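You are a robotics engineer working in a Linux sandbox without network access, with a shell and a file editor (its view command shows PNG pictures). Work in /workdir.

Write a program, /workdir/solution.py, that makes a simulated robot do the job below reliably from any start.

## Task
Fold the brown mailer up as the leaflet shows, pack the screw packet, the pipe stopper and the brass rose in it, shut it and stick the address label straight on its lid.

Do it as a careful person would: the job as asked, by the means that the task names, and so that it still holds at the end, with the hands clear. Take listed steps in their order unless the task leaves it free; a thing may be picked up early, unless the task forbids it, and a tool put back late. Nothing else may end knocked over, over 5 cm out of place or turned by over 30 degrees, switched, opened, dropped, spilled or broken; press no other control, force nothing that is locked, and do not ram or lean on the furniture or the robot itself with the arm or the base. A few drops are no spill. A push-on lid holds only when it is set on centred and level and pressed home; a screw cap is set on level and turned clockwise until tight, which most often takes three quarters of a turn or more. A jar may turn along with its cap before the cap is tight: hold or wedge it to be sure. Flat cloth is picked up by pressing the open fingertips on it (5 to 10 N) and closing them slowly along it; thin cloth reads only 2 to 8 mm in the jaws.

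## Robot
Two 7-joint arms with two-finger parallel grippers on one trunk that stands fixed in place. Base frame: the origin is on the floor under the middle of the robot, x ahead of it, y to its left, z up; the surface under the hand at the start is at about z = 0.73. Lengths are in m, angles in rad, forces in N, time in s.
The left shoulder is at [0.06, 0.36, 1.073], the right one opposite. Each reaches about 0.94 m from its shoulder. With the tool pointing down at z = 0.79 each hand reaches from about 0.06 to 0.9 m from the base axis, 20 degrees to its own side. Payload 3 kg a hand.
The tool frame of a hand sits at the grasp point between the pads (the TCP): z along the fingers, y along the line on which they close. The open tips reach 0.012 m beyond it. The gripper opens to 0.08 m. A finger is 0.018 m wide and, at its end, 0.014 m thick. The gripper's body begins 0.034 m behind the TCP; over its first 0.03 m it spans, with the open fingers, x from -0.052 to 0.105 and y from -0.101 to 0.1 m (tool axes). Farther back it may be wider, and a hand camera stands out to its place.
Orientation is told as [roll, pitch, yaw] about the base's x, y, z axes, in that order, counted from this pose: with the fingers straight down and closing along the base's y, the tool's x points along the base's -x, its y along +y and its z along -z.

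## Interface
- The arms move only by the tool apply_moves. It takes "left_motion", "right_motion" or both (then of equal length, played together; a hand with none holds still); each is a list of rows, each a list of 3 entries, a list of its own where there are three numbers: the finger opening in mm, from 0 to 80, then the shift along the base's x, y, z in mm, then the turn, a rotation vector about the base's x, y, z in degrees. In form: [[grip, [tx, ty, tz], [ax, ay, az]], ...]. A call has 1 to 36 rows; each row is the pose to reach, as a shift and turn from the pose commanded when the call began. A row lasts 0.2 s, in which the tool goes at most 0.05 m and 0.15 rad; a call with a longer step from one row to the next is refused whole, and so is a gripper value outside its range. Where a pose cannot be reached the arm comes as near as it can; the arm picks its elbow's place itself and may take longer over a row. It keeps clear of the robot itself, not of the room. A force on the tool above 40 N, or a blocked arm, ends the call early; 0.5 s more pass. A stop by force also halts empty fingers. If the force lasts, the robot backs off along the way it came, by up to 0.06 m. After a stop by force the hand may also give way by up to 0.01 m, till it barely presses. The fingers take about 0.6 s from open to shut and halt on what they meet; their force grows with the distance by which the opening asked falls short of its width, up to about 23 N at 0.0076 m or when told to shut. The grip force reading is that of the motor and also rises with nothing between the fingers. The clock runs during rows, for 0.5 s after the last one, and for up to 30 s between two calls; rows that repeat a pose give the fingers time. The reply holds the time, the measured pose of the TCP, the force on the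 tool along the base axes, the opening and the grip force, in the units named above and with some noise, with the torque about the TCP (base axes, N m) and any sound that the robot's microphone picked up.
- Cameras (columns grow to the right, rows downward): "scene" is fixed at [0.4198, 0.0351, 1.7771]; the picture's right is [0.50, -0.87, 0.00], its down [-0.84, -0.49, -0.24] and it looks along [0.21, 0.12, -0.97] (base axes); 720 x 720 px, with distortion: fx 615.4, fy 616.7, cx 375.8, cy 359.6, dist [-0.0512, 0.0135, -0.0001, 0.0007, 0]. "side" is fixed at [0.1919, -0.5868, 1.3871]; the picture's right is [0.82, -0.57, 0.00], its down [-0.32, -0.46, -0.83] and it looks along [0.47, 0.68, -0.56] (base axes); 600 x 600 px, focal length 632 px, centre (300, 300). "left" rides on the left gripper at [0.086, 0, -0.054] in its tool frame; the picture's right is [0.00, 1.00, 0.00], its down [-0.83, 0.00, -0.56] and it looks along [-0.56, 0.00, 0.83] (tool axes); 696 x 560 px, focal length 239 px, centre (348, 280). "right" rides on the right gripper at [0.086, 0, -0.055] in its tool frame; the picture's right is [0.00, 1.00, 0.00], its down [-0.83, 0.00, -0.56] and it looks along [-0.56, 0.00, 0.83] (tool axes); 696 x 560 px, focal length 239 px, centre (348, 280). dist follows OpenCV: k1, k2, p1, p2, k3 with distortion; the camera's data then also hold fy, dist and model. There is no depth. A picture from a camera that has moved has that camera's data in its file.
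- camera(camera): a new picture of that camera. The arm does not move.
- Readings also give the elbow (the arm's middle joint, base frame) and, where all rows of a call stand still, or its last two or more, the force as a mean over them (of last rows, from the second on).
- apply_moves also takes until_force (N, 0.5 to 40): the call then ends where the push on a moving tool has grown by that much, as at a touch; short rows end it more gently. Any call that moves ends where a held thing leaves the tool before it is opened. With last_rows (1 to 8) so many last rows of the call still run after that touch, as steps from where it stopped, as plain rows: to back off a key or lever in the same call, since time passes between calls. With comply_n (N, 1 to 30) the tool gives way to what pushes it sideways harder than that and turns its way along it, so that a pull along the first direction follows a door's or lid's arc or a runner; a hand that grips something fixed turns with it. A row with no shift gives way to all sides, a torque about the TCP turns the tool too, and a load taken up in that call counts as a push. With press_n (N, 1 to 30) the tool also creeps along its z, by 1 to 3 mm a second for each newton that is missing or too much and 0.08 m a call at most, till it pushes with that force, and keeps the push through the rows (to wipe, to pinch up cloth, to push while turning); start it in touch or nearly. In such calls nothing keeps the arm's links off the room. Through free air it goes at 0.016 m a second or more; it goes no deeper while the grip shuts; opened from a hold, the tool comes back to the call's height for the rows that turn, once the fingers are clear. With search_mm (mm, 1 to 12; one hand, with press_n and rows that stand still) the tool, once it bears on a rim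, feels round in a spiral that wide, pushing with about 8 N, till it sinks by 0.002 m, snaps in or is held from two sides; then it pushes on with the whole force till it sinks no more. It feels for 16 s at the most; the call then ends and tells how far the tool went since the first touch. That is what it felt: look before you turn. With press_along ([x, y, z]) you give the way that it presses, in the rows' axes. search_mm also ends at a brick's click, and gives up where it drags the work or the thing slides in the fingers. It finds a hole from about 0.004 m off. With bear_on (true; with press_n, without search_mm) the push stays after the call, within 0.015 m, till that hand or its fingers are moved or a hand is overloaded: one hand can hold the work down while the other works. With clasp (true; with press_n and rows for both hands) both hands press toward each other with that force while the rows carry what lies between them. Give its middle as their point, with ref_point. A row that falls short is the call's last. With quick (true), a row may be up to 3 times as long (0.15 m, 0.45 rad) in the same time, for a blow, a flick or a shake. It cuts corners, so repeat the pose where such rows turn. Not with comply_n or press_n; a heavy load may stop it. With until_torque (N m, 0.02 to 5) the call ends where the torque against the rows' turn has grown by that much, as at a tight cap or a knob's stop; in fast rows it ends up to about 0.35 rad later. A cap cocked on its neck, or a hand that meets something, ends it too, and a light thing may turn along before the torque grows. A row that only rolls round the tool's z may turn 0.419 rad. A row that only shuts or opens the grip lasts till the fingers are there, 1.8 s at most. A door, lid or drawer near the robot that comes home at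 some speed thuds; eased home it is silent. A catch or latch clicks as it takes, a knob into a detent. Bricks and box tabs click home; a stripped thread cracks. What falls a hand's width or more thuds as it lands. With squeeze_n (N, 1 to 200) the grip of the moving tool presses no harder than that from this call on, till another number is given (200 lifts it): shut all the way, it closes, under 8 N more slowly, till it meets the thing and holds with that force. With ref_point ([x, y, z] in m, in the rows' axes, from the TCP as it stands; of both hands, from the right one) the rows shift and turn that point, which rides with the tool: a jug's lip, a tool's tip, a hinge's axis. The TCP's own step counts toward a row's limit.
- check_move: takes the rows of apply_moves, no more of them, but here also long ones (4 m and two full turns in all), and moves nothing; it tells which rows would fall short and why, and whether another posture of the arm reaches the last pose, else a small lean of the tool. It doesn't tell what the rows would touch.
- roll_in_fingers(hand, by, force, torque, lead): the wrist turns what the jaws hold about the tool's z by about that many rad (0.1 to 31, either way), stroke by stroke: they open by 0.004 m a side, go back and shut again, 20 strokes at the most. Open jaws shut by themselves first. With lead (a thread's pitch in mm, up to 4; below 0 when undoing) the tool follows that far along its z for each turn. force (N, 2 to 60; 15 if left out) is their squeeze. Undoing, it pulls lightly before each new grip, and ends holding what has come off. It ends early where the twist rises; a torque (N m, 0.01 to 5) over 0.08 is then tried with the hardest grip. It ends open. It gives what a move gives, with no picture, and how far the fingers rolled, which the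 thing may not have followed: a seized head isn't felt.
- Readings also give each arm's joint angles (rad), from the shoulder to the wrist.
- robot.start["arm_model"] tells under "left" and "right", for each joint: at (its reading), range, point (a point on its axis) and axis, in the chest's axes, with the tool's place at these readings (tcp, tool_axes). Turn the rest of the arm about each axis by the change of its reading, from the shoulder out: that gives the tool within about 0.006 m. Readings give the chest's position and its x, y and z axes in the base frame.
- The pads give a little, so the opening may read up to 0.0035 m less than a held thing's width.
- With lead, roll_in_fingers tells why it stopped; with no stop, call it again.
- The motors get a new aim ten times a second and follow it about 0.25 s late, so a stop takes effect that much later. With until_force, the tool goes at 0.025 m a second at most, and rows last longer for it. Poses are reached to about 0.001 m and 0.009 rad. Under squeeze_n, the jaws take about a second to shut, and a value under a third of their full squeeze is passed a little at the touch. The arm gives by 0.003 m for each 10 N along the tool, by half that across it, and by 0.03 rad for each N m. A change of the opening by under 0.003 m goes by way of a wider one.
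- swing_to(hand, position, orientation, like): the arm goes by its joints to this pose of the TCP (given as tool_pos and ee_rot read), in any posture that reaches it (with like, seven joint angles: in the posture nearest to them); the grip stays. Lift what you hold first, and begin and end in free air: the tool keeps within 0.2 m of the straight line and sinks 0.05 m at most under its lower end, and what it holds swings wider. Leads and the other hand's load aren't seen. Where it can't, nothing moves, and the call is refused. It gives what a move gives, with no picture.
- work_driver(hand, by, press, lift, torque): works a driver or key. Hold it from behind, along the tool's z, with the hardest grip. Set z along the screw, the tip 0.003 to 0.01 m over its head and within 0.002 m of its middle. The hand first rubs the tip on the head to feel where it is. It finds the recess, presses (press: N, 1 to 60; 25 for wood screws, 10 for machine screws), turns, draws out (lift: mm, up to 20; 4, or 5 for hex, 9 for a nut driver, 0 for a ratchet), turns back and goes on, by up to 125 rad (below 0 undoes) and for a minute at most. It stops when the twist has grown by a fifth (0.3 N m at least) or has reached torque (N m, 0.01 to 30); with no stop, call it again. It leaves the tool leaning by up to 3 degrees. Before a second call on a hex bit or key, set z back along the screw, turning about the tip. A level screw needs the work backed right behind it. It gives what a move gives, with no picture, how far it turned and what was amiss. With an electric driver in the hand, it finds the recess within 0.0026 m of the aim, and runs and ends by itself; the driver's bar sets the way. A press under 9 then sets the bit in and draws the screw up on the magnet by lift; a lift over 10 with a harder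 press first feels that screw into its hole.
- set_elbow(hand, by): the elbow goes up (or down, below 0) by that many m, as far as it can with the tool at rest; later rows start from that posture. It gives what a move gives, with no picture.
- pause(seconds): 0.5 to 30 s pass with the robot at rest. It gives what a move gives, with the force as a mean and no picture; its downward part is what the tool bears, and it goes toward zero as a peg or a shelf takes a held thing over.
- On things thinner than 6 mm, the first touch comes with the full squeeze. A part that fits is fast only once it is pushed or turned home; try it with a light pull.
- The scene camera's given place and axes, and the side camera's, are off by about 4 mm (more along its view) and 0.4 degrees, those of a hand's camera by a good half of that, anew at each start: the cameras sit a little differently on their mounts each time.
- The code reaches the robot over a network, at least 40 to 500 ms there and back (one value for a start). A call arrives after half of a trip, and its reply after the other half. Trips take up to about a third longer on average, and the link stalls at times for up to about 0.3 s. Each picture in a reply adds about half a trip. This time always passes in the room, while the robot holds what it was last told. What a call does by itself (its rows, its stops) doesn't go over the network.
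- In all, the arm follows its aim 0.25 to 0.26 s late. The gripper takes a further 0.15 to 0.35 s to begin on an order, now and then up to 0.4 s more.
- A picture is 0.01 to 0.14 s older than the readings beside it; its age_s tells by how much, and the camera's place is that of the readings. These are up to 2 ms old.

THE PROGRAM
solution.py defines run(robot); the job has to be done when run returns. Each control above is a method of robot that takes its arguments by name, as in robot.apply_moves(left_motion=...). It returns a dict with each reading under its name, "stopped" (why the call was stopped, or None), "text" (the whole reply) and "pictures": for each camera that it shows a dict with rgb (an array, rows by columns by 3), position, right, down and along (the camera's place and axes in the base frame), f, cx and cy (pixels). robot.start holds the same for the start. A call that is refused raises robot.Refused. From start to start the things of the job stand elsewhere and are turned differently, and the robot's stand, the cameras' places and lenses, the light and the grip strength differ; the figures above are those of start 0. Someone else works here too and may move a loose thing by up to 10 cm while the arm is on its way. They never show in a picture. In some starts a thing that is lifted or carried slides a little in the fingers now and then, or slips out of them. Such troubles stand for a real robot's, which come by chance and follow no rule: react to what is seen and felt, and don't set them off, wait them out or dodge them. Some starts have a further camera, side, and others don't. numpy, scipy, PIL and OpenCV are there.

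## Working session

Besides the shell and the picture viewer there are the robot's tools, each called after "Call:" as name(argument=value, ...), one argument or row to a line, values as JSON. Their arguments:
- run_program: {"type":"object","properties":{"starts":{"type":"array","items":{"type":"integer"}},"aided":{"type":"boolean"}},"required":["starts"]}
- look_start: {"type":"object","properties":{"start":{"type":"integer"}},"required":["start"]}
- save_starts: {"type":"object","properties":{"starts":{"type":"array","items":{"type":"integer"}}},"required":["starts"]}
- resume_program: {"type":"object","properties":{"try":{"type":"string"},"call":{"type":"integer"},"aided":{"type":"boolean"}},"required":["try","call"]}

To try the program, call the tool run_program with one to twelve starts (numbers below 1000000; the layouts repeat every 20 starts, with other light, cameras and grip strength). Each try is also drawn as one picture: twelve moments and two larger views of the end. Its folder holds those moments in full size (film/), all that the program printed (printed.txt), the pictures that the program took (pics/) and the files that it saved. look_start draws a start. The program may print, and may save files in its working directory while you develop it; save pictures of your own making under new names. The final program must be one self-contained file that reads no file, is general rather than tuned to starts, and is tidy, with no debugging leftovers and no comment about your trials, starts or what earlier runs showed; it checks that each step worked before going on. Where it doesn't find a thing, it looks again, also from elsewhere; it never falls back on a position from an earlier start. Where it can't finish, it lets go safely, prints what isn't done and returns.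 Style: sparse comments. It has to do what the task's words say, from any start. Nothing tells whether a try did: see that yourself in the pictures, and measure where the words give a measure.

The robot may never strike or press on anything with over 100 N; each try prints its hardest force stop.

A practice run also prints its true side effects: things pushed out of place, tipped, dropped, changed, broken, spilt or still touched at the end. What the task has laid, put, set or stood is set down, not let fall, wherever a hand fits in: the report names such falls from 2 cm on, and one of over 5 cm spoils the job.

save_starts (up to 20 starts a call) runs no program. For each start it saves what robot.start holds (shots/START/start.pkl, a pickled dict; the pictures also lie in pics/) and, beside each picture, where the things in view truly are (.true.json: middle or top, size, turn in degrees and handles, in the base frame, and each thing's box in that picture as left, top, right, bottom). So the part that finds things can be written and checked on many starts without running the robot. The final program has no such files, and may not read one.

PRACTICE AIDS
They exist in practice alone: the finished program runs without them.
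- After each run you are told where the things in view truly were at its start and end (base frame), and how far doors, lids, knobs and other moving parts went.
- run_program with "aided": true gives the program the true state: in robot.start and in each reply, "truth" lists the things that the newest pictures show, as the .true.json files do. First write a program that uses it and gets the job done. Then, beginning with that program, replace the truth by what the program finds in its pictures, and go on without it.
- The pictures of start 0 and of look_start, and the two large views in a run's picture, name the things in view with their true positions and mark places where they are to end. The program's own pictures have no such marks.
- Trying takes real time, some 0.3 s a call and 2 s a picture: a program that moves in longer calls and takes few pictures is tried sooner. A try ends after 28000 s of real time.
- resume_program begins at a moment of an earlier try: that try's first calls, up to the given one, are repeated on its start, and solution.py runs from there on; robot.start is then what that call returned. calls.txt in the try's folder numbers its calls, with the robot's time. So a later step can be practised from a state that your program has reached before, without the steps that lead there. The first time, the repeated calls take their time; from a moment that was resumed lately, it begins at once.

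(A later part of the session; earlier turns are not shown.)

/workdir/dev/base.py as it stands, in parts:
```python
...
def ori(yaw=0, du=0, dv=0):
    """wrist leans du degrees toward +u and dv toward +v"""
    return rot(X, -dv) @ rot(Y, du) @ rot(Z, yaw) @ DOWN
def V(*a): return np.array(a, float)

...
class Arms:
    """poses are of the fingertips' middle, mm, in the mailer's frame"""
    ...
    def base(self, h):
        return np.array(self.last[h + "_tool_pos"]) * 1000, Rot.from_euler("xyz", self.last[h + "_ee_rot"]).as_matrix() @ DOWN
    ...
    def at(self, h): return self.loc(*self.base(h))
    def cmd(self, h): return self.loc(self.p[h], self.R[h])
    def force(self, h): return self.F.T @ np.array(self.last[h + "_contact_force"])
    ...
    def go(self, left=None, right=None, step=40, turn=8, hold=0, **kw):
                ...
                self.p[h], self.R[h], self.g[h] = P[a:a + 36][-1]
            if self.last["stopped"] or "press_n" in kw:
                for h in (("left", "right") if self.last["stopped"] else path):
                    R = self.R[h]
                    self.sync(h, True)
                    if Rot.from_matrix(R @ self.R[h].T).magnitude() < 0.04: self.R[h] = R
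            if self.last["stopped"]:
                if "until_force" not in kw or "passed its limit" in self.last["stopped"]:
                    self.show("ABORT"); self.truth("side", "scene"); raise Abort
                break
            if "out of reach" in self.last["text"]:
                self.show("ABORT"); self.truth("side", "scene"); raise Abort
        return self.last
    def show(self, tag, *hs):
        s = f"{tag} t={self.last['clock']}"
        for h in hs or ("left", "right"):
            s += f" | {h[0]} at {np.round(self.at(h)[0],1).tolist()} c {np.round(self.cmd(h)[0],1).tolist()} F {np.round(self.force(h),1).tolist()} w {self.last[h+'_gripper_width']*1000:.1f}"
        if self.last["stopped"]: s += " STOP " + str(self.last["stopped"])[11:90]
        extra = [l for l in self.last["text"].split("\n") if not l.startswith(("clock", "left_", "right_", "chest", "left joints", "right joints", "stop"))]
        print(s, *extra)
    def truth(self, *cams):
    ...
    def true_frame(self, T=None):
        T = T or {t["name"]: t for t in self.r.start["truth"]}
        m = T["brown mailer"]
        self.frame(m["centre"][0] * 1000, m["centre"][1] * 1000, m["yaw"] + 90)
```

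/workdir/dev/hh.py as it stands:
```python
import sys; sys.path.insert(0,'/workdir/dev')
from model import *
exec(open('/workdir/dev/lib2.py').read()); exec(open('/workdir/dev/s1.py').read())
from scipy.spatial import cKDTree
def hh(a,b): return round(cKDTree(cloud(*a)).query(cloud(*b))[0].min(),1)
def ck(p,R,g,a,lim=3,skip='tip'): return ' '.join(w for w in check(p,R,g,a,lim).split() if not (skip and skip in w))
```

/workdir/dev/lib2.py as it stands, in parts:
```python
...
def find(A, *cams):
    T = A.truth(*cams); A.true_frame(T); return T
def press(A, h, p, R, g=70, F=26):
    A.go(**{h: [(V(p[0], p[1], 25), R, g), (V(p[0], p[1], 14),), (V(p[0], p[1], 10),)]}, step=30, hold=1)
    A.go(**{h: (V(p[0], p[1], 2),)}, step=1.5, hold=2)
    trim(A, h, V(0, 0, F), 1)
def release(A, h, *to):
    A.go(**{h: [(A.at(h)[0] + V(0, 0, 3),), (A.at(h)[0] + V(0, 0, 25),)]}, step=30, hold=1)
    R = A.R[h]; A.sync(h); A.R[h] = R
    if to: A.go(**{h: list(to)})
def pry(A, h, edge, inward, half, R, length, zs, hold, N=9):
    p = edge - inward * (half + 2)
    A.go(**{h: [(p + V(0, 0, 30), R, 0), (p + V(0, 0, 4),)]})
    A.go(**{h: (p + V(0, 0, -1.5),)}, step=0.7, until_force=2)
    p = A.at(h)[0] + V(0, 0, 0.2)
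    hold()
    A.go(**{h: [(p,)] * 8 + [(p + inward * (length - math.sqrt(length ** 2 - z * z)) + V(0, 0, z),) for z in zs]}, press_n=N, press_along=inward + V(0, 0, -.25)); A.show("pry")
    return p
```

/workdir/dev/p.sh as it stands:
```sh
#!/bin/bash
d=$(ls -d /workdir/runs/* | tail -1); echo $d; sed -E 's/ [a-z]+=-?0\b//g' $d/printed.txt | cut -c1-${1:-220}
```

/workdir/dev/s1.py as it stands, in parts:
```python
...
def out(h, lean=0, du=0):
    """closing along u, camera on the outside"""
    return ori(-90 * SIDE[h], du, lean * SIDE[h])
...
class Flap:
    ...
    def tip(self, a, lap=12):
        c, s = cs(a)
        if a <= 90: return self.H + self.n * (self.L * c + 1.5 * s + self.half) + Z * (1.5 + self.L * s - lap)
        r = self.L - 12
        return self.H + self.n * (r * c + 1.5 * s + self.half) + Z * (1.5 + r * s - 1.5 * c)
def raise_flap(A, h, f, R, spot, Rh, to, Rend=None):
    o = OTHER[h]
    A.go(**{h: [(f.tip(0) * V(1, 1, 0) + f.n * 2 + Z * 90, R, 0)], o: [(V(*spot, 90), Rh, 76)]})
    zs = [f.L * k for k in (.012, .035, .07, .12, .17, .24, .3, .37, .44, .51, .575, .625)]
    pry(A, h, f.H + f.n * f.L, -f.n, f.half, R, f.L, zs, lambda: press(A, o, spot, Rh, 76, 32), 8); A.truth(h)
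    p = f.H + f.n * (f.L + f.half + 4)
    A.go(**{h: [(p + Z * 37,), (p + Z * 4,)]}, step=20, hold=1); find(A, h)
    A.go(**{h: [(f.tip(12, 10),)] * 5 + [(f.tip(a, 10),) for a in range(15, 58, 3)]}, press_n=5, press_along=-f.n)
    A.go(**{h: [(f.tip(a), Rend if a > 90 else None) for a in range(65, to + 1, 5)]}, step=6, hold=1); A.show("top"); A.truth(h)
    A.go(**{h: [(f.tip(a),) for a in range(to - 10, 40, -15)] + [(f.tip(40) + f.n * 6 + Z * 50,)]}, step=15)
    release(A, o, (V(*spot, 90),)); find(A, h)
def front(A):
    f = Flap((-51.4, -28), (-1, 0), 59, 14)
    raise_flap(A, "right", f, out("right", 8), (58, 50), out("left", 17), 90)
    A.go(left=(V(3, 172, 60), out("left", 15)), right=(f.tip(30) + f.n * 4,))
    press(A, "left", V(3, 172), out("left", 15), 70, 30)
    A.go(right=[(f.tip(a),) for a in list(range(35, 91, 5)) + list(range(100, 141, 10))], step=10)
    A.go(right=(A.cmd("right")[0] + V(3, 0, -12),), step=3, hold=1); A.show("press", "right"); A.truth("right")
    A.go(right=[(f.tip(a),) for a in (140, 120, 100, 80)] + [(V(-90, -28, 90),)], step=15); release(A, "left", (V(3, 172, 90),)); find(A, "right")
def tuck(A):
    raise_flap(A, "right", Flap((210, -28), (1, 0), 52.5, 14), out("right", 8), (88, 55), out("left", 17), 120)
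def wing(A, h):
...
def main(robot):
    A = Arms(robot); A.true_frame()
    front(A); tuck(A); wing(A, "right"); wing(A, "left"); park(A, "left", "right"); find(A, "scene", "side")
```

Call:
run_program(
  starts=[8],
  aided=true,
)

```text
start 8: the program ran to its end; ended at 30 s after 12 calls; force stops 3, the hardest at 40 N; side effects: parcel label feed is still touched; picture: runs/031_start8/film.png
truly, at the start (base frame, m): brown mailer middle [0.438, -0.04, 0.743], turned -90.0 degrees; screw packet middle [0.523, 0.224, 0.75], turned -109.0 degrees; brown mailer inside top [0.442, -0.04, 0.745], turned -90.0 degrees; pipe stopper middle [0.415, 0.3, 0.75], turned -7.0 degrees; brass rose middle [0.649, 0.3, 0.75], turned -109.0 degrees; address label middle [0.493, -0.34, 0.817], turned -90.0 degrees; brown mailer left inner wall middle [0.438, 0.143, 0.743], turned to -0.0 degrees (shut 90.0, open 0.0); brown mailer right lid wing middle [0.599, -0.138, 0.743], turned to 0.0 degrees (shut 90.0, open 0.0); brown mailer left wall top middle [0.438, 0.111, 0.743], turned to -0.0 degrees (shut 90.0, open 0.0); brown mailer right back ear middle [0.518, -0.147, 0.743], turned to 0.0 degrees (shut 90.0, open 0.0); label feeder middle [0.554, -0.34, 0.779], turned -90.0 degrees; brown mailer left outer wall middle [0.438, 0.078, 0.743], turned to 0.0 degrees (shut 90.0, open 0.0); brown mailer lid middle [0.598, -0.04, 0.743], turned to -0.0 degrees (shut 90.0, open 0.0); brown mailer tuck flap middle [0.674, -0.04, 0.743], turned to -0.0 degrees (shut 90.0, open 0.0); brown mailer left back ear middle [0.518, 0.068, 0.743], turned to 0.0 degrees (shut 90.0, open 0.0); brown mailer back wall middle [0.519, -0.04, 0.743], turned to -0.0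 degrees (shut 90.0, open 0.0)
truly, at the end (base frame, m): brown mailer middle [0.438, -0.04, 0.743], turned -90.0 degrees; screw packet middle [0.523, 0.224, 0.75], turned -109.0 degrees; brown mailer inside top [0.442, -0.04, 0.745], turned -90.0 degrees; pipe stopper middle [0.415, 0.3, 0.75], turned -7.0 degrees; brass rose middle [0.649, 0.3, 0.75], turned -109.0 degrees; address label middle [0.493, -0.34, 0.817], turned -90.0 degrees; brown mailer right inner wall middle [0.438, -0.223, 0.743], turned to 0.0 degrees (shut 90.0, open 0.0); brown mailer right wall top middle [0.438, -0.191, 0.743], turned to 0.0 degrees (shut 90.0, open 0.0); brown mailer right outer wall middle [0.438, -0.158, 0.743], turned to -0.0 degrees (shut 90.0, open 0.0); brown mailer right front ear middle [0.359, -0.147, 0.743], turned to -0.0 degrees (shut 90.0, open 0.0); brown mailer left inner wall middle [0.438, 0.143, 0.743], turned to 0.0 degrees (shut 90.0, open 0.0); label feeder middle [0.554, -0.34, 0.779], turned -90.0 degrees; brown mailer right back ear middle [0.518, -0.147, 0.743], turned to 0.0 degrees (shut 90.0, open 0.0); brown mailer left wall top middle [0.438, 0.111, 0.743], turned to 0.0 degrees (shut 90.0, open 0.0); brown mailer left outer wall middle [0.438, 0.078, 0.743], turned to -0.0 degrees (shut 90.0, open 0.0); brown mailer left front ear middle [0.358, 0.068, 0.743], turned to -0.0 degrees (shut 90.0, open 0.0)
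truly, parts that move: brown mailer left inner wall turns from 90 (shut) to 0 (open) degrees: -0 at the start, -0 to -0 on the way, 0 at the end; brown mailer right lid wing turns from 90 (shut) to 0 (open) degrees: 0 at the start, 0 to 0 on the way, 0 at the end; brown mailer left wall top turns from 90 (shut) to 0 (open) degrees: -0 at the start, -0 to -0 on the way, 0 at the end; brown mailer right back ear turns from 90 (shut) to 0 (open) degrees: 0 at the start, 0 to 0 on the way, 0 at the end; brown mailer left outer wall turns from 90 (shut) to 0 (open) degrees: 0 at the start, 0 to 0 on the way, -0 at the end; brown mailer lid turns from 90 (shut) to 0 (open) degrees: -0 at the start, -0 to -0 on the way, -0 at the end; brown mailer tuck flap turns from 90 (shut) to 0 (open) degrees: -0 at the start, -0 to -0 on the way, -0 at the end; brown mailer left back ear turns from 90 (shut) to 0 (open) degrees: 0 at the start, 0 to 0 on the way, 0 at the end
0 8 0.7 err [ 0.6 -0.4 -0.5] w0 0.0 z 0.26 F [ 0.1  0.2 -0.2] w 0.0 stopped in row 5 (right hand): the force on the tool passed its limit 
1 8 0.7 err [1.3 0.6 0.6] w0 0.0 z 0.36 F [0.9 0.1 0.3] w 0.0 stopped in row 5 (right hand): the force on the tool passed its limit 
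2 8 0.7 err [-0.2  1.   0.4] w0 0.0 z 0.16 F [-0.1  0.  -0.5] w 0.0 stopped in row 7 (right hand): the force on the tool changed by as muc
3 8 0.7 err [-0.3  0.2  0.8] w0 0.0 z 3.46 F [-0.5  0.7  0. ] w 0.0 stopped in row 2 (right hand): the force on the tool changed by as muc
4 0 0.7 err [-0.8 -0.3  0.3] w0 0.0 z 0.3 F [-0.2 -0.1  0.8] w 0.0 stopped in row 7 (right hand): the force on the tool changed by as muc
```

```bash
cd /workdir && cat > dev/e2.py <<'E'
def main(robot):
    A = Arms(robot); A.true_frame(); rng = np.random.default_rng(1)
    A.go(left=(V(0, 200, 150),))
    for k, (lean, step) in enumerate([(8, 0), (0, 0), (8, 0), (0, 0)] + [(8, .2), (0, .2)] * 4 + [(8, .35), (0, .35)] * 4):
        p = V(-90 + rng.uniform(-10, 10), -190 + rng.uniform(-20, 20), 9 * math.sin(math.radians(lean)))
        A.go(right=[(A.cmd("right")[0] + Z * 15,), (p + Z * 20, ori(90, 0, -lean), 0), *[(p + Z * z,) for z in (12, 7, 4, 2.5, 2)]], hold=1)
        z = lambda: round(A.at("right")[0][2] - p[2], 2)
        L = [z()]
        try:
            if step: A.go(right=(A.cmd("right")[0] - Z * (z() + 1),), step=step, until_force=3); L.append(z())
            else:
                for i in range(5):
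                    A.go(right=(A.cmd("right")[0] - Z * (z() - .7) * .8,), step=.3, hold=1); L.append(z())
        except Abort: L.append(z())
        print(lean, step, [float(x) for x in L], round(A.force("right")[2], 1), "w", round(A.last["right_gripper_width"] * 1000, 1), str(A.last["stopped"])[11:18], str(A.last["stopped"])[55:62])
    A.go(right=(A.cmd("right")[0] + Z * 30,))
E
cat dev/base.py dev/lib2.py dev/e2.py | sed 's/self.show("ABORT"); self.truth("side", "scene"); raise/raise/' > solution.py
```

```text
(no output)
```

Call:
run_program(
  starts=[8],
  aided=true,
)

```text
start 8: the program ran to its end; ended at 133 s after 58 calls; force stops 2, the hardest at 40 N; side effects: none; picture: runs/032_start8/film.png
truly, at the start (base frame, m): brown mailer middle [0.438, -0.04, 0.743], turned -90.0 degrees; screw packet middle [0.523, 0.224, 0.75], turned -109.0 degrees; brown mailer inside top [0.442, -0.04, 0.745], turned -90.0 degrees; pipe stopper middle [0.415, 0.3, 0.75], turned -7.0 degrees; brass rose middle [0.649, 0.3, 0.75], turned -109.0 degrees; address label middle [0.493, -0.34, 0.817], turned -90.0 degrees; brown mailer left inner wall middle [0.438, 0.143, 0.743], turned to -0.0 degrees (shut 90.0, open 0.0); brown mailer right lid wing middle [0.599, -0.138, 0.743], turned to 0.0 degrees (shut 90.0, open 0.0); brown mailer left wall top middle [0.438, 0.111, 0.743], turned to -0.0 degrees (shut 90.0, open 0.0); brown mailer right back ear middle [0.518, -0.147, 0.743], turned to 0.0 degrees (shut 90.0, open 0.0); label feeder middle [0.554, -0.34, 0.779], turned -90.0 degrees; brown mailer left outer wall middle [0.438, 0.078, 0.743], turned to 0.0 degrees (shut 90.0, open 0.0); brown mailer lid middle [0.598, -0.04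, 0.743], turned to -0.0 degrees (shut 90.0, open 0.0); brown mailer tuck flap middle [0.674, -0.04, 0.743], turned to -0.0 degrees (shut 90.0, open 0.0); brown mailer left back ear middle [0.518, 0.068, 0.743], turned to 0.0 degrees (shut 90.0, open 0.0); brown mailer back wall middle [0.519, -0.04, 0.743], turned to -0.0 degrees (shut 90.0, open 0.0)
truly, at the end (base frame, m): brown mailer middle [0.438, -0.04, 0.743], turned -90.0 degrees; screw packet middle [0.523, 0.224, 0.75], turned -109.0 degrees; brown mailer inside top [0.442, -0.04, 0.745], turned -90.0 degrees; pipe stopper middle [0.415, 0.3, 0.75], turned -7.0 degrees; brass rose middle [0.649, 0.3, 0.75], turned -109.0 degrees; address label middle [0.493, -0.34, 0.817], turned -90.0 degrees; brown mailer right inner wall middle [0.438, -0.223, 0.743], turned to 0.0 degrees (shut 90.0, open 0.0); brown mailer right front ear middle [0.358, -0.147, 0.743], turned to -0.0 degrees (shut 90.0, open 0.0); brown mailer right wall top middle [0.438, -0.191, 0.743], turned to 0.0 degrees (shut 90.0, open 0.0); brown mailer right outer wall middle [0.438, -0.158, 0.743], turned to -0.0 degrees (shut 90.0, open 0.0); brown mailer left inner wall middle [0.438, 0.143, 0.743], turned to 0.0 degrees (shut 90.0, open 0.0); brown mailer left wall top middle [0.438, 0.111, 0.743], turned to 0.0 degrees (shut 90.0, open 0.0); brown mailer left outer wall middle [0.438, 0.078, 0.743], turned to -0.0 degrees (shut 90.0, open 0.0); brown mailer right back ear middle [0.518, -0.147, 0.743], turned to 0.0 degrees (shut 90.0, open 0.0); brown mailer left front ear middle [0.358, 0.068, 0.743], turned to -0.0 degrees (shut 90.0, open 0.0); brown mailer left back ear middle [0.518, 0.068, 0.743], turned to 0.0 degrees (shut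 90.0, open 0.0)
truly, parts that move: brown mailer left inner wall turns from 90 (shut) to 0 (open) degrees: -0 at the start, -0 to -0 on the way, 0 at the end; brown mailer right lid wing turns from 90 (shut) to 0 (open) degrees: 0 at the start, 0 to 0 on the way, 0 at the end; brown mailer left wall top turns from 90 (shut) to 0 (open) degrees: -0 at the start, -0 to -0 on the way, 0 at the end; brown mailer right back ear turns from 90 (shut) to 0 (open) degrees: 0 at the start, 0 to 0 on the way, 0 at the end; brown mailer left outer wall turns from 90 (shut) to 0 (open) degrees: 0 at the start, 0 to 0 on the way, -0 at the end; brown mailer lid turns from 90 (shut) to 0 (open) degrees: -0 at the start, -0 to -0 on the way, -0 at the end; brown mailer tuck flap turns from 90 (shut) to 0 (open) degrees: -0 at the start, -0 to -0 on the way, -0 at the end; brown mailer left back ear turns from 90 (shut) to 0 (open) degrees: 0 at the start, 0 to 0 on the way, 0 at the end
8 0 [1.77, 0.77, 0.87, 0.87, 0.87, 0.26] 1.5 w 0.0  
0 0 [2.5, 0.2, 1.3, 1.3, 0.3, 0.3] -0.1 w 0.0  
8 0 [1.76, 1.76, 0.46, 1.36, 0.56, 0.76] 0.6 w 0.0  
0 0 [2.1, 1.3, 1.3, 0.5, 1.6, 0.3] 2.1 w 0.0  
8 0.2 [1.96, 0.06] -1.2 w 0.0 row 13  assed i
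0 0.2 [1.5, 0.2] -0.2 w 0.0 row 11  assed i
8 0.2 [2.27, 0.37] 0.5 w 0.0 row 12  hanged 
0 0.2 [1.1, 0.4] 1.0 w 0.0  
8 0.2 [2.76, 0.26] 0.2 w 0.0 row 13  hanged 
0 0.2 [2.9, 0.3] 0.3 w 0.0 row 12  hanged 
8 0.2 [2.27, 0.27] -0.5 w 0.0 row 11  hanged 
0 0.2 [1.8, 0.6] -0.1 w 0.0 row 14  hanged 
8 0.35 [1.86, 0.36] 0.0 w 0.0 row 9 ( anged b
0 0.35 [1.5, 0.4] 0.5 w 0.0 row 3 ( anged b
8 0.35 [2.46, 0.06] 1.3 w 0.0 row 10  hanged 
0 0.35 [2.7, 0.4] -0.3 w 0.0 row 11  hanged 
8 0.35 [1.56, 0.36] -0.2 w 0.0 row 7 ( anged b
0 0.35 [2.2, 0.3] 0.1 w 0.0 row 7 ( anged b
8 0.35 [2.67, 0.27] 4.3 w 0.0 row 9 ( anged b
0 0.35 [3.1, 0.2] 0.3 w 0.0 row 12  hanged
```

```bash
cd /workdir
python3 - <<'E'
s=open('dev/lib2.py').read()
i=s.index('def pry(')
s=s[:i]+'''def pry(A, h, edge, inward, half, R, length, zs, hold, N=9):
    low = 9 * abs(R[2, 0]) + 14 * abs(R[2, 1])
    p = edge - inward * (half + 2.5) + Z * low
    hold()
    A.go(**{h: [(p + Z * z, R, 0) for z in (40, 22, 12, 7, 4, 2.6, 2)]}, hold=1)
    for _ in range(6):
        z = A.at(h)[0][2] - low
        if z < 0.95: break
        A.go(**{h: (A.cmd(h)[0] - Z * (z - 0.6) * 0.8,)}, step=0.3, hold=1)
    p = A.cmd(h)[0]
    A.go(**{h: [(p,)] * 8 + [(p + inward * (length - math.sqrt(length ** 2 - z * z)) + V(0, 0, z),) for z in zs]}, press_n=N, press_along=inward + V(0, 0, -.25)); A.show(f"pry {z:.1f}", h)
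'''
open('dev/lib2.py','w').write(s)
E
cat dev/base.py dev/lib2.py dev/s1.py > solution.py
```

```text
(no output)
```

Call:
run_program(
  starts=[8],
  aided=true,
)

```text
start 8: the program ran to its end; ended at 19 s after 10 calls; force stops 1, the hardest at 40 N; side effects: parcel is still touched; parcel back is still touched; picture: runs/033_start8/film.png
truly, at the start (base frame, m): brown mailer middle [0.438, -0.04, 0.743], turned -90.0 degrees; screw packet middle [0.523, 0.224, 0.75], turned -109.0 degrees; brown mailer inside top [0.442, -0.04, 0.745], turned -90.0 degrees; pipe stopper middle [0.415, 0.3, 0.75], turned -7.0 degrees; brass rose middle [0.649, 0.3, 0.75], turned -109.0 degrees; address label middle [0.493, -0.34, 0.817], turned -90.0 degrees; brown mailer left inner wall middle [0.438, 0.143, 0.743], turned to -0.0 degrees (shut 90.0, open 0.0); brown mailer right lid wing middle [0.599, -0.138, 0.743], turned to 0.0 degrees (shut 90.0, open 0.0); brown mailer left wall top middle [0.438, 0.111, 0.743], turned to -0.0 degrees (shut 90.0, open 0.0); brown mailer right back ear middle [0.518, -0.147, 0.743], turned to 0.0 degrees (shut 90.0, open 0.0); label feeder middle [0.554, -0.34, 0.779], turned -90.0 degrees; brown mailer left outer wall middle [0.438, 0.078, 0.743], turned to 0.0 degrees (shut 90.0, open 0.0); brown mailer lid middle [0.598, -0.04, 0.743], turned to -0.0 degrees (shut 90.0, open 0.0); brown mailer tuck flap middle [0.674, -0.04, 0.743], turned to -0.0 degrees (shut 90.0, open 0.0); brown mailer left back ear middle [0.518, 0.068, 0.743], turned to 0.0 degrees (shut 90.0, open 0.0); brown mailer back wall middle [0.519, -0.04, 0.743], turned to -0.0 degrees (shut 90.0, open 0.0)
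truly, at the end (base frame, m): brown mailer middle [0.444, -0.04, 0.744], turned -89.0 degrees; screw packet middle [0.523, 0.224, 0.75], turned -109.0 degrees; brown mailer inside top [0.448, -0.04, 0.745], turned -89.0 degrees; pipe stopper middle [0.415, 0.3, 0.75], turned -7.0 degrees; brass rose middle [0.649, 0.3, 0.75], turned -109.0 degrees; address label middle [0.493, -0.34, 0.817], turned -90.0 degrees; brown mailer front wall middle [0.363, -0.041, 0.744], turned to -0.0 degrees (shut 90.0, open 0.0); teal job board middle [0.513, -0.04, 0.736], turned -90.0 degrees; brown mailer back wall middle [0.525, -0.039, 0.743], turned to 0.0 degrees (shut 90.0, open 0.0); brown mailer left back ear middle [0.522, 0.068, 0.744], turned to 0.1 degrees (shut 90.0, open 0.0); brown mailer left outer wall middle [0.442, 0.078, 0.744], turned to 0.0 degrees (shut 90.0, open 0.0); brown mailer right front ear middle [0.366, -0.149, 0.744], turned to 0.0 degrees (shut 90.0, open 0.0); brown mailer left wall top middle [0.442, 0.111, 0.744], turned to -0.0 degrees (shut 90.0, open 0.0); brown mailer left lid wing middle [0.603, 0.06, 0.744], turned to 0.2 degrees (shut 90.0, open 0.0); brown mailer lid middle [0.604, -0.038, 0.744], turned to 0.0 degrees (shut 90.0, open 0.0); brown mailer left inner wall middle [0.442, 0.143, 0.744], turned to -0.0 degrees (shut 90.0, open 0.0)
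truly, parts that move: brown mailer left inner wall turns from 90 (shut) to 0 (open) degrees: -0 at the start, -0 to -0 on the way, -0 at the end; brown mailer right lid wing turns from 90 (shut) to 0 (open) degrees: 0 at the start, 0 to 0 on the way, 0 at the end; brown mailer left wall top turns from 90 (shut) to 0 (open) degrees: -0 at the start, -0 to -0 on the way, -0 at the end; brown mailer right back ear turns from 90 (shut) to 0 (open) degrees: 0 at the start, 0 to 0 on the way, 0 at the end; brown mailer left outer wall turns from 90 (shut) to 0 (open) degrees: 0 at the start, 0 to 0 on the way, 0 at the end; brown mailer lid turns from 90 (shut) to 0 (open) degrees: -0 at the start, -0 to -0 on the way, 0 at the end; brown mailer tuck flap turns from 90 (shut) to 0 (open) degrees: -0 at the start, -0 to -0 on the way, -0 at the end; brown mailer left back ear turns from 90 (shut) to 0 (open) degrees: 0 at the start, 0 to 0.1 on the way, 0.1 at the end
ABORT t=17.4 | l at [59.8, 50.0, 5.8] c [59.7, 49.8, 5.3] F [1.0, 0.7, 1.8] w 76.0 | r at [-125.3, -27.6, 1.7] c [-125.2, -27.6, 1.7] F [-0.5, -0.5, 0.1] w 13.9 STOP row 3 (right hand): the force on the tool passed its limit at 40 N (the reading
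   T: bw=0 fw=-0 lbe=0 liw=-0 llw=0 low=0 lwt=-0 l=0 rfe=0 box [6.0, 0.0, 2.0] yaw 1.0 tilt 0
```

```bash
cd /workdir && dev/p.sh 200
```

```text
/workdir/runs/033_start8
ABORT t=17.4 | l at [59.8, 50.0, 5.8] c [59.7, 49.8, 5.3] F [1.0, 0.7, 1.8] w 76.0 | r at [-125.3, -27.6, 1.7] c [-125.2, -27.6, 1.7] F [-0.5, -0.5, 0.1] w 13.9 STOP row 3 (right hand): the force on t
   T: box [6.0, 0.0, 2.0] yaw 1.0 tilt 0
```

```bash
cd /workdir && cat > dev/e2.py <<'E'
def main(robot):
    A = Arms(robot); A.true_frame()
    R = ori(0); v = -35
    A.go(left=(V(58, 50, 90), out("left", 17), 76), right=(V(-125, v, 60), R, 0))
    for k, (N, z0, zs) in enumerate([(8, 1.4, (.7, 2, 4, 7, 10, 14)), (12, 1.4, (.7, 2, 4, 7, 10, 14)), (12, 1.4, (3, 8, 14)), (8, 1.4, (3, 8, 14))] * 3):
        try:
            if k % 4 == 0:
                if k: release(A, "left")
                press(A, "left", V(58, 50), out("left", 17), 76, 32)
            T = {t["name"]: t for t in robot.camera(camera="right")["truth"]}
            e = (A.F.T @ (np.array(T["brown mailer front wall"]["pivot"]) * 1000 - A.O))[0] - 59
            p = V(e - 9 - 2.5, v, z0)
            A.go(right=[(p + Z * z,) for z in (12, 6, 3, 1, .3, 0)], hold=1); za = A.at("right")[0][2]
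            A.go(right=[(p,)] * 8 + [(p + X * (59 - math.sqrt(59 ** 2 - z * z)) + Z * z,) for z in zs], press_n=N, press_along=X)
            q = A.at("right")[0]; F = A.force("right")
            a = {t["name"]: t for t in robot.camera(camera="right")["truth"]}["brown mailer front wall"]["now"]
            print(N, len(zs), f"e {e:.1f} z0 {za:.1f} tip {q[0]:.1f} {q[2]:.1f} F {F[0]:.1f} a {a} lap {3 + 59 * math.sin(math.radians(a)) - q[2]:.1f}")
            A.go(right=[(V(e - 14, v, 16),)], hold=1)
        except Abort:
            print("stop", A.last["stopped"][11:30]); A.go(right=[(V(-128, v, 16), R, 0)], hold=1); release(A, "left"); press(A, "left", V(58, 50), out("left", 17), 76, 32)
    release(A, "left")
E
(cat dev/base.py dev/lib2.py dev/s1.py dev/e2.py) | sed 's/self.show("ABORT"); self.truth("side", "scene"); raise/raise/' > solution.py
```

```text
(no output)
```

Call:
run_program(
  starts=[8],
  aided=true,
)

```text
start 8: the program crashed; ended at 123 s after 73 calls; force stops 1, the hardest at 40 N; side effects: parcel is still touched; parcel back is still touched; picture: runs/034_start8/film.png
truly, at the start (base frame, m): brown mailer middle [0.438, -0.04, 0.743], turned -90.0 degrees; screw packet middle [0.523, 0.224, 0.75], turned -109.0 degrees; brown mailer inside top [0.442, -0.04, 0.745], turned -90.0 degrees; pipe stopper middle [0.415, 0.3, 0.75], turned -7.0 degrees; brass rose middle [0.649, 0.3, 0.75], turned -109.0 degrees; address label middle [0.493, -0.34, 0.817], turned -90.0 degrees; brown mailer left inner wall middle [0.438, 0.143, 0.743], turned to -0.0 degrees (shut 90.0, open 0.0); brown mailer right lid wing middle [0.599, -0.138, 0.743], turned to 0.0 degrees (shut 90.0, open 0.0); brown mailer left wall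 top middle [0.438, 0.111, 0.743], turned to -0.0 degrees (shut 90.0, open 0.0); brown mailer right back ear middle [0.518, -0.147, 0.743], turned to 0.0 degrees (shut 90.0, open 0.0); label feeder middle [0.554, -0.34, 0.779], turned -90.0 degrees; brown mailer left outer wall middle [0.438, 0.078, 0.743], turned to 0.0 degrees (shut 90.0, open 0.0); brown mailer lid middle [0.598, -0.04, 0.743], turned to -0.0 degrees (shut 90.0, open 0.0); brown mailer tuck flap middle [0.674, -0.04, 0.743], turned to -0.0 degrees (shut 90.0, open 0.0); brown mailer left back ear middle [0.518, 0.068, 0.743], turned to 0.0 degrees (shut 90.0, open 0.0); brown mailer back wall middle [0.519, -0.04, 0.743], turned to -0.0 degrees (shut 90.0, open 0.0)
truly, at the end (base frame, m): brown mailer middle [0.454, -0.043, 0.743], turned -86.0 degrees; screw packet middle [0.523, 0.224, 0.75], turned -109.0 degrees; brown mailer inside top [0.458, -0.043, 0.745], turned -86.0 degrees; pipe stopper middle [0.415, 0.3, 0.75], turned -7.0 degrees; brass rose middle [0.649, 0.3, 0.75], turned -109.0 degrees; address label middle [0.493, -0.34, 0.817], turned -90.0 degrees; brown mailer front wall middle [0.373, -0.048, 0.743], turned to 0.0 degrees (shut 90.0, open 0.0); teal job board middle [0.513, -0.04, 0.736], turned -90.0 degrees; brown mailer back wall middle [0.535, -0.038, 0.743], turned to -0.0 degrees (shut 90.0, open 0.0); brown mailer left back ear middle [0.526, 0.069, 0.744], turned to 0.1 degrees (shut 90.0, open 0.0); brown mailer left outer wall middle [0.446, 0.075, 0.743], turned to 0.0 degrees (shut 90.0, open 0.0); brown mailer right front ear middle [0.381, -0.155, 0.744], turned to 0.0 degrees (shut 90.0, open 0.0); brown mailer left wall top middle [0.444, 0.108, 0.744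], turned to -0.0 degrees (shut 90.0, open 0.0); brown mailer left lid wing middle [0.608, 0.065, 0.744], turned to 0.1 degrees (shut 90.0, open 0.0); brown mailer lid middle [0.614, -0.033, 0.743], turned to 0.0 degrees (shut 90.0, open 0.0); brown mailer left front ear middle [0.368, 0.059, 0.743], turned to 0.0 degrees (shut 90.0, open 0.0)
truly, parts that move: brown mailer left inner wall turns from 90 (shut) to 0 (open) degrees: -0 at the start, -0 to -0 on the way, -0 at the end; brown mailer right lid wing turns from 90 (shut) to 0 (open) degrees: 0 at the start, 0 to 0 on the way, 0 at the end; brown mailer left wall top turns from 90 (shut) to 0 (open) degrees: -0 at the start, -0 to -0 on the way, -0 at the end; brown mailer right back ear turns from 90 (shut) to 0 (open) degrees: 0 at the start, 0 to 0 on the way, 0 at the end; brown mailer left outer wall turns from 90 (shut) to 0 (open) degrees: 0 at the start, 0 to 0 on the way, 0 at the end; brown mailer lid turns from 90 (shut) to 0 (open) degrees: -0 at the start, -0 to -0 on the way, 0 at the end; brown mailer tuck flap turns from 90 (shut) to 0 (open) degrees: -0 at the start, -0 to -0 on the way, -0 at the end; brown mailer left back ear turns from 90 (shut) to 0 (open) degrees: 0 at the start, 0 to 0.1 on the way, 0.1 at the end
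8 6 e -110.0 z0 2.3 tip -114.8 14.5 F -7.6 a 11.3 lap 0.1
12 6 e -107.0 z0 2.6 tip -111.6 14.6 F -8.9 a 11.9 lap 0.6
12 3 e -105.0 z0 3.1 tip -106.0 16.7 F -0.1 a 0.0 lap -13.7
8 3 e -104.0 z0 2.1 tip -110.5 14.7 F -6.5 a 0.0 lap -11.7
stop row 3 (left hand): 
12 6 e -102.0 z0 1.9 tip -104.8 13.8 F -10.2 a 11.9 lap 1.4
12 3 e -99.0 z0 2.6 tip -95.7 16.7 F -0.8 a 0.0 lap -13.7
8 3 e -99.0 z0 2.0 tip -104.5 14.3 F -6.1 a 12.4 lap 1.4
8 6 e -99.0 z0 1.6 tip -103.0 14.1 F -5.5 a 11.7 lap 0.9
12 6 e -97.0 z0 2.4 tip -95.7 16.6 F 0.5 a 0.5 lap -13.1
12 3 e -95.0 z0 1.2 tip -100.2 13.0 F -10.8 a 12.0 lap 2.3
Traceback (most recent call last):
  File "solution.py", line 192, in main
    A.go(right=[(p,)] * 8 + [(p + X * (59 - math.sqrt(59 ** 2 - z * z)) + Z * z,) for z in zs], press_n=N, press_along=X)
    ~~~~^^^^^^^^^^^^^^^^^^^^^^^^^^^^^^^^^^^^^^^^^^^^^^^^^^^^^^^^^^^^^^^^^^^^^^^^^^^^^^^^^^^^^^^^^^^^^^^^^^^^^^^^^^^^^^^^^
  File "solution.py", line 84, in go
    raise Abort
<run_path>.Abort

During handling of the above exception, another exception occurred:

Traceback (most recent call last):
  File "solution.py", line 18, in run
    try: main(robot)
         ~~~~^^^^^^^
  File "solution.py", line 198, in main
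    print("stop", A.last["stopped"][11:30]); A.go(right=[(V(-128, v, 16), R, 0)], hold=1); release(A, "left"); press(A, "left", V(58, 50), out("left", 17), 76, 32)
                  ~~~~~~~~~~~~~~~~~^^^^^^^
TypeError: 'NoneType' object is not subscriptable
```

```bash
cd /workdir
python3 - <<'E'
s=open('dev/lib2.py').read()
i=s.index('    for _ in range(6):\n        z = A.at')
s=s[:i]+'''    for _ in range(8):
        z = A.at(h)[0][2] - low
        if z < 1.55: break
        A.go(**{h: (A.cmd(h)[0] - Z * min(0.7, (z - 1.1) * 0.6),)}, step=0.35, hold=1)
    p = A.cmd(h)[0]; p[2] = (p[2] + low + z) / 2
    A.go(**{h: [(p,)] * 8 + [(p + inward * (length - math.sqrt(length ** 2 - z * z)) + V(0, 0, z),) for z in zs]}, press_n=N, press_along=inward); A.show(f"pry {z:.1f}", h)
'''
open('dev/lib2.py','w').write(s)
s=open('dev/s1.py').read()
s=s.replace('76, 32), 8)','76, 28), 8)').replace('70, 30)','70, 26)')
open('dev/s1.py','w').write(s)
s=open('dev/base.py').read()
s=s.replace('''                self.show("ABORT"); self.truth("side", "scene"); raise Abort
        return''','''                self.show("SHORT")
        return''')
open('dev/base.py','w').write(s)
E
cat dev/base.py dev/lib2.py dev/s1.py > solution.py
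```

```text
(no output)
```

Call:
run_program(
  starts=[8],
  aided=true,
)

```text
start 8: the program ran to its end; ended at 69 s after 36 calls; force stops 1, the hardest at 40 N; side effects: parcel is still touched; parcel lid is still touched; picture: runs/035_start8/film.png
truly, at the start (base frame, m): brown mailer middle [0.438, -0.04, 0.743], turned -90.0 degrees; screw packet middle [0.523, 0.224, 0.75], turned -109.0 degrees; brown mailer inside top [0.442, -0.04, 0.745], turned -90.0 degrees; pipe stopper middle [0.415, 0.3, 0.75], turned -7.0 degrees; brass rose middle [0.649, 0.3, 0.75], turned -109.0 degrees; address label middle [0.493, -0.34, 0.817], turned -90.0 degrees; brown mailer left inner wall middle [0.438, 0.143, 0.743], turned to -0.0 degrees (shut 90.0, open 0.0); brown mailer right lid wing middle [0.599, -0.138, 0.743], turned to 0.0 degrees (shut 90.0, open 0.0); brown mailer left wall top middle [0.438, 0.111, 0.743], turned to -0.0 degrees (shut 90.0, open 0.0); brown mailer right back ear middle [0.518, -0.147, 0.743], turned to 0.0 degrees (shut 90.0, open 0.0); label feeder middle [0.554, -0.34, 0.779], turned -90.0 degrees; brown mailer left outer wall middle [0.438, 0.078, 0.743], turned to 0.0 degrees (shut 90.0, open 0.0); brown mailer lid middle [0.598, -0.04, 0.743], turned to -0.0 degrees (shut 90.0, open 0.0); brown mailer tuck flap middle [0.674, -0.04, 0.743], turned to -0.0 degrees (shut 90.0, open 0.0); brown mailer left back ear middle [0.518, 0.068, 0.743], turned to 0.0 degrees (shut 90.0, open 0.0); brown mailer back wall middle [0.519, -0.04, 0.743], turned to -0.0 degrees (shut 90.0, open 0.0)
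truly, at the end (base frame, m): brown mailer middle [0.443, -0.042, 0.743], turned -89.0 degrees; screw packet middle [0.523, 0.224, 0.75], turned -109.0 degrees; brown mailer inside top [0.447, -0.042, 0.745], turned -89.0 degrees; pipe stopper middle [0.415, 0.3, 0.75], turned -7.0 degrees; brass rose middle [0.649, 0.3, 0.75], turned -109.0 degrees; address label middle [0.493, -0.34, 0.817], turned -90.0 degrees; brown mailer left back ear middle [0.521, 0.067, 0.744], turned to 0.3 degrees (shut 90.0, open 0.0); brown mailer back wall middle [0.525, -0.04, 0.743], turned to -0.0 degrees (shut 90.0, open 0.0); brown mailer tuck flap middle [0.68, -0.038, 0.743], turned to 0.0 degrees (shut 90.0, open 0.0); teal job board middle [0.513, -0.04, 0.736], turned -90.0 degrees; brown mailer left lid wing middle [0.602, 0.059, 0.744], turned to 0.2 degrees (shut 90.0, open 0.0); brown mailer lid middle [0.604, -0.039, 0.743], turned to 0.0 degrees (shut 90.0, open 0.0); brown mailer left outer wall middle [0.442, 0.076, 0.744], turned to 0.1 degrees (shut 90.0, open 0.0); brown mailer left wall top middle [0.441, 0.109, 0.744], turned to -0.6 degrees (shut 90.0, open 0.0); brown mailer right lid wing middle [0.606, -0.138, 0.743], turned to 0.0 degrees (shut 90.0, open 0.0); leaflet middle [0.874, -0.034, 0.863], turned -92.0 degrees
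truly, parts that move: brown mailer left inner wall turns from 90 (shut) to 0 (open) degrees: -0 at the start, -0 to 0.7 on the way, 0.6 at the end; brown mailer right lid wing turns from 90 (shut) to 0 (open) degrees: 0 at the start, 0 to 0 on the way, 0 at the end; brown mailer left wall top turns from 90 (shut) to 0 (open) degrees: -0 at the start, -0.6 to -0 on the way, -0.6 at the end; brown mailer right back ear turns from 90 (shut) to 0 (open) degrees: 0 at the start, 0 to 0 on the way, 0 at the end; brown mailer left outer wall turns from 90 (shut) to 0 (open) degrees: 0 at the start, 0 to 0.1 on the way, 0.1 at the end; brown mailer lid turns from 90 (shut) to 0 (open) degrees: -0 at the start, -0 to -0 on the way, 0 at the end; brown mailer tuck flap turns from 90 (shut) to 0 (open) degrees: -0 at the start, -0 to -0 on the way, 0 at the end; brown mailer left back ear turns from 90 (shut) to 0 (open) degrees: 0 at the start, 0 to 0.3 on the way, 0.3 at the end
pry 1.4 t=20.1 | r at [-105.0, -27.6, 40.1] c [-105.2, -27.6, 40.1] F [0.7, 0.0, 0.0] w 0.1
   T: bw=-0 fw=5 lbe=0 liw=-0 llw=0 low=0 lwt=-0 l=0 rfe=0 box [3.0, -1.0, 1.0] yaw 0.0 tilt 0
   T: bw=-0 fw=5 lbe=0 liw=-0 llw=0 low=0 lwt=-0 l=0 rfe=0 box [3.0, -1.0, 1.0] yaw 0.0 tilt 0
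top t=30.5 | l at [58.3, 50.5, 5.2] c [54.2, 51.2, -4.8] F [1.4, 1.4, 20.6] w 76.1 | r at [-66.3, -27.2, 50.9] c [-66.9, -28.0, 48.5] F [-2.1, 0.5, 2.4] w 0.1
   T: bw=-0 fw=89 lbe=0 lfe=0 llw=0 low=0 lwt=-0 l=0 rfe=0 box [1.0, 0.0, 1.0] yaw 1.0 tilt 0
   T: bw=-0 fw=45 lbe=0 lfe=0 llw=0 low=0 lwt=-0 l=0 rfe=0 box [0.0, 0.0, 1.0] yaw 1.0 tilt 0
press t=50.4 | r at [-24.5, -27.8, 29.7] c [-27.4, -28.0, 20.9] F [-2.9, -3.6, 17.6] w 0.1
   T: bw=0 fw=144 lbe=0 lfe=-14 liw=1 low=-0 lwt=-1 rfe=-14 row=0 box [2.0, -0.0, 1.0] yaw 1.0 tilt 0
   T: fw=79 lbe=0 lfe=-4 liw=1 low=0 lwt=-1 rfe=-4 row=0 rwt=0 box [2.0, -0.0, 2.0] yaw 1.0 tilt 0
ABORT t=68.0 | l at [90.2, 55.8, 5.7] c [90.0, 55.5, 5.1] F [1.2, 0.8, 1.9] w 76.1 | r at [280.8, -25.9, 24.9] c [280.9, -25.7, 24.9] F [-0.0, -0.6, -0.1] w 0.1 STOP row 5 (right hand): the force on the tool passed its limit at 40 N (the reading
   T: bw=-0 lbe=0 llw=0 low=0 lwt=-1 l=0 rlw=0 tf=0 box [-0.0, -1.0, 1.0] yaw 1.0 tilt 0
```

```bash
cd /workdir && dev/p.sh 200
```

```text
/workdir/runs/035_start8
pry 1.4 t=20.1 | r at [-105.0, -27.6, 40.1] c [-105.2, -27.6, 40.1] F [0.7, 0.0, 0.0] w 0.1
   T: fw=5 box [3.0, -1.0, 1.0] yaw 0.0 tilt 0
   T: fw=5 box [3.0, -1.0, 1.0] yaw 0.0 tilt 0
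top t=30.5 | l at [58.3, 50.5, 5.2] c [54.2, 51.2, -4.8] F [1.4, 1.4, 20.6] w 76.1 | r at [-66.3, -27.2, 50.9] c [-66.9, -28.0, 48.5] F [-2.1, 0.5, 2.4] w 0.1
   T: fw=89 box [1.0, 0.0, 1.0] yaw 1.0 tilt 0
   T: fw=45 box [0.0, 0.0, 1.0] yaw 1.0 tilt 0
press t=50.4 | r at [-24.5, -27.8, 29.7] c [-27.4, -28.0, 20.9] F [-2.9, -3.6, 17.6] w 0.1
   T: fw=144 lfe=-14 liw=1 lwt=-1 rfe=-14 box [2.0, -0.0, 1.0] yaw 1.0 tilt 0
   T: fw=79 lfe=-4 liw=1 lwt=-1 rfe=-4 box [2.0, -0.0, 2.0] yaw 1.0 tilt 0
ABORT t=68.0 | l at [90.2, 55.8, 5.7] c [90.0, 55.5, 5.1] F [1.2, 0.8, 1.9] w 76.1 | r at [280.8, -25.9, 24.9] c [280.9, -25.7, 24.9] F [-0.0, -0.6, -0.1] w 0.1 STOP row 5 (right hand): the force on t
   T: lwt=-1 box [-0.0, -1.0, 1.0] yaw 1.0 tilt 0
```

```bash
cd /workdir && tail -12 runs/035_start8/calls.txt | tr '\n' ';' && python3 - <<'E'
s=open('dev/s1.py').read()
s=s.replace('''Flap((210, -28), (1, 0), 52.5, 14), out("right", 8), (88, 55), out("left", 17), 120)''','''Flap((210, -42), (1, 0), 52.5, 9), ori(0), (86, 62), out("left", 17), 120)''')
s=s.replace('''    front(A); tuck(A)''','''    tuck(A)''').replace("A.true_frame()\n", "find(A, 'right')\n")
open('dev/s1.py','w').write(s)
exec(open('/workdir/dev/hh.py').read())
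f=Flap((210,-42),(1,0),52.5,9); H=(V(86,62,5.5),out('left',17),76)
for a in (0,90,105,120): print(a,ck(*H,dict(front=80,tuck=a)),'|',hh(H,(f.tip(a),ori(0),0)))
E
cat dev/base.py dev/lib2.py dev/s1.py > solution.py
```

```text
25 50.8 s camera;26 53.8 s apply_moves;27 55.2 s apply_moves;28 56.6 s apply_moves;29 56.9 s camera;30 59.9 s apply_moves;31 62.0 s apply_moves;32 64.4 s apply_moves;33 66.2 s apply_moves;34 68.0 s apply_moves;35 68.4 s camera;36 68.9 s camera;0  | 64.2
90  | 18.8
105  | 10.8
120  | 6.2
```

```bash
cd /workdir && sed -i 's/out("left", 17), 120)/out("left", 17), 120, ori(-15))/' dev/s1.py && cat dev/base.py dev/lib2.py dev/s1.py > solution.py
```

```text
(no output)
```

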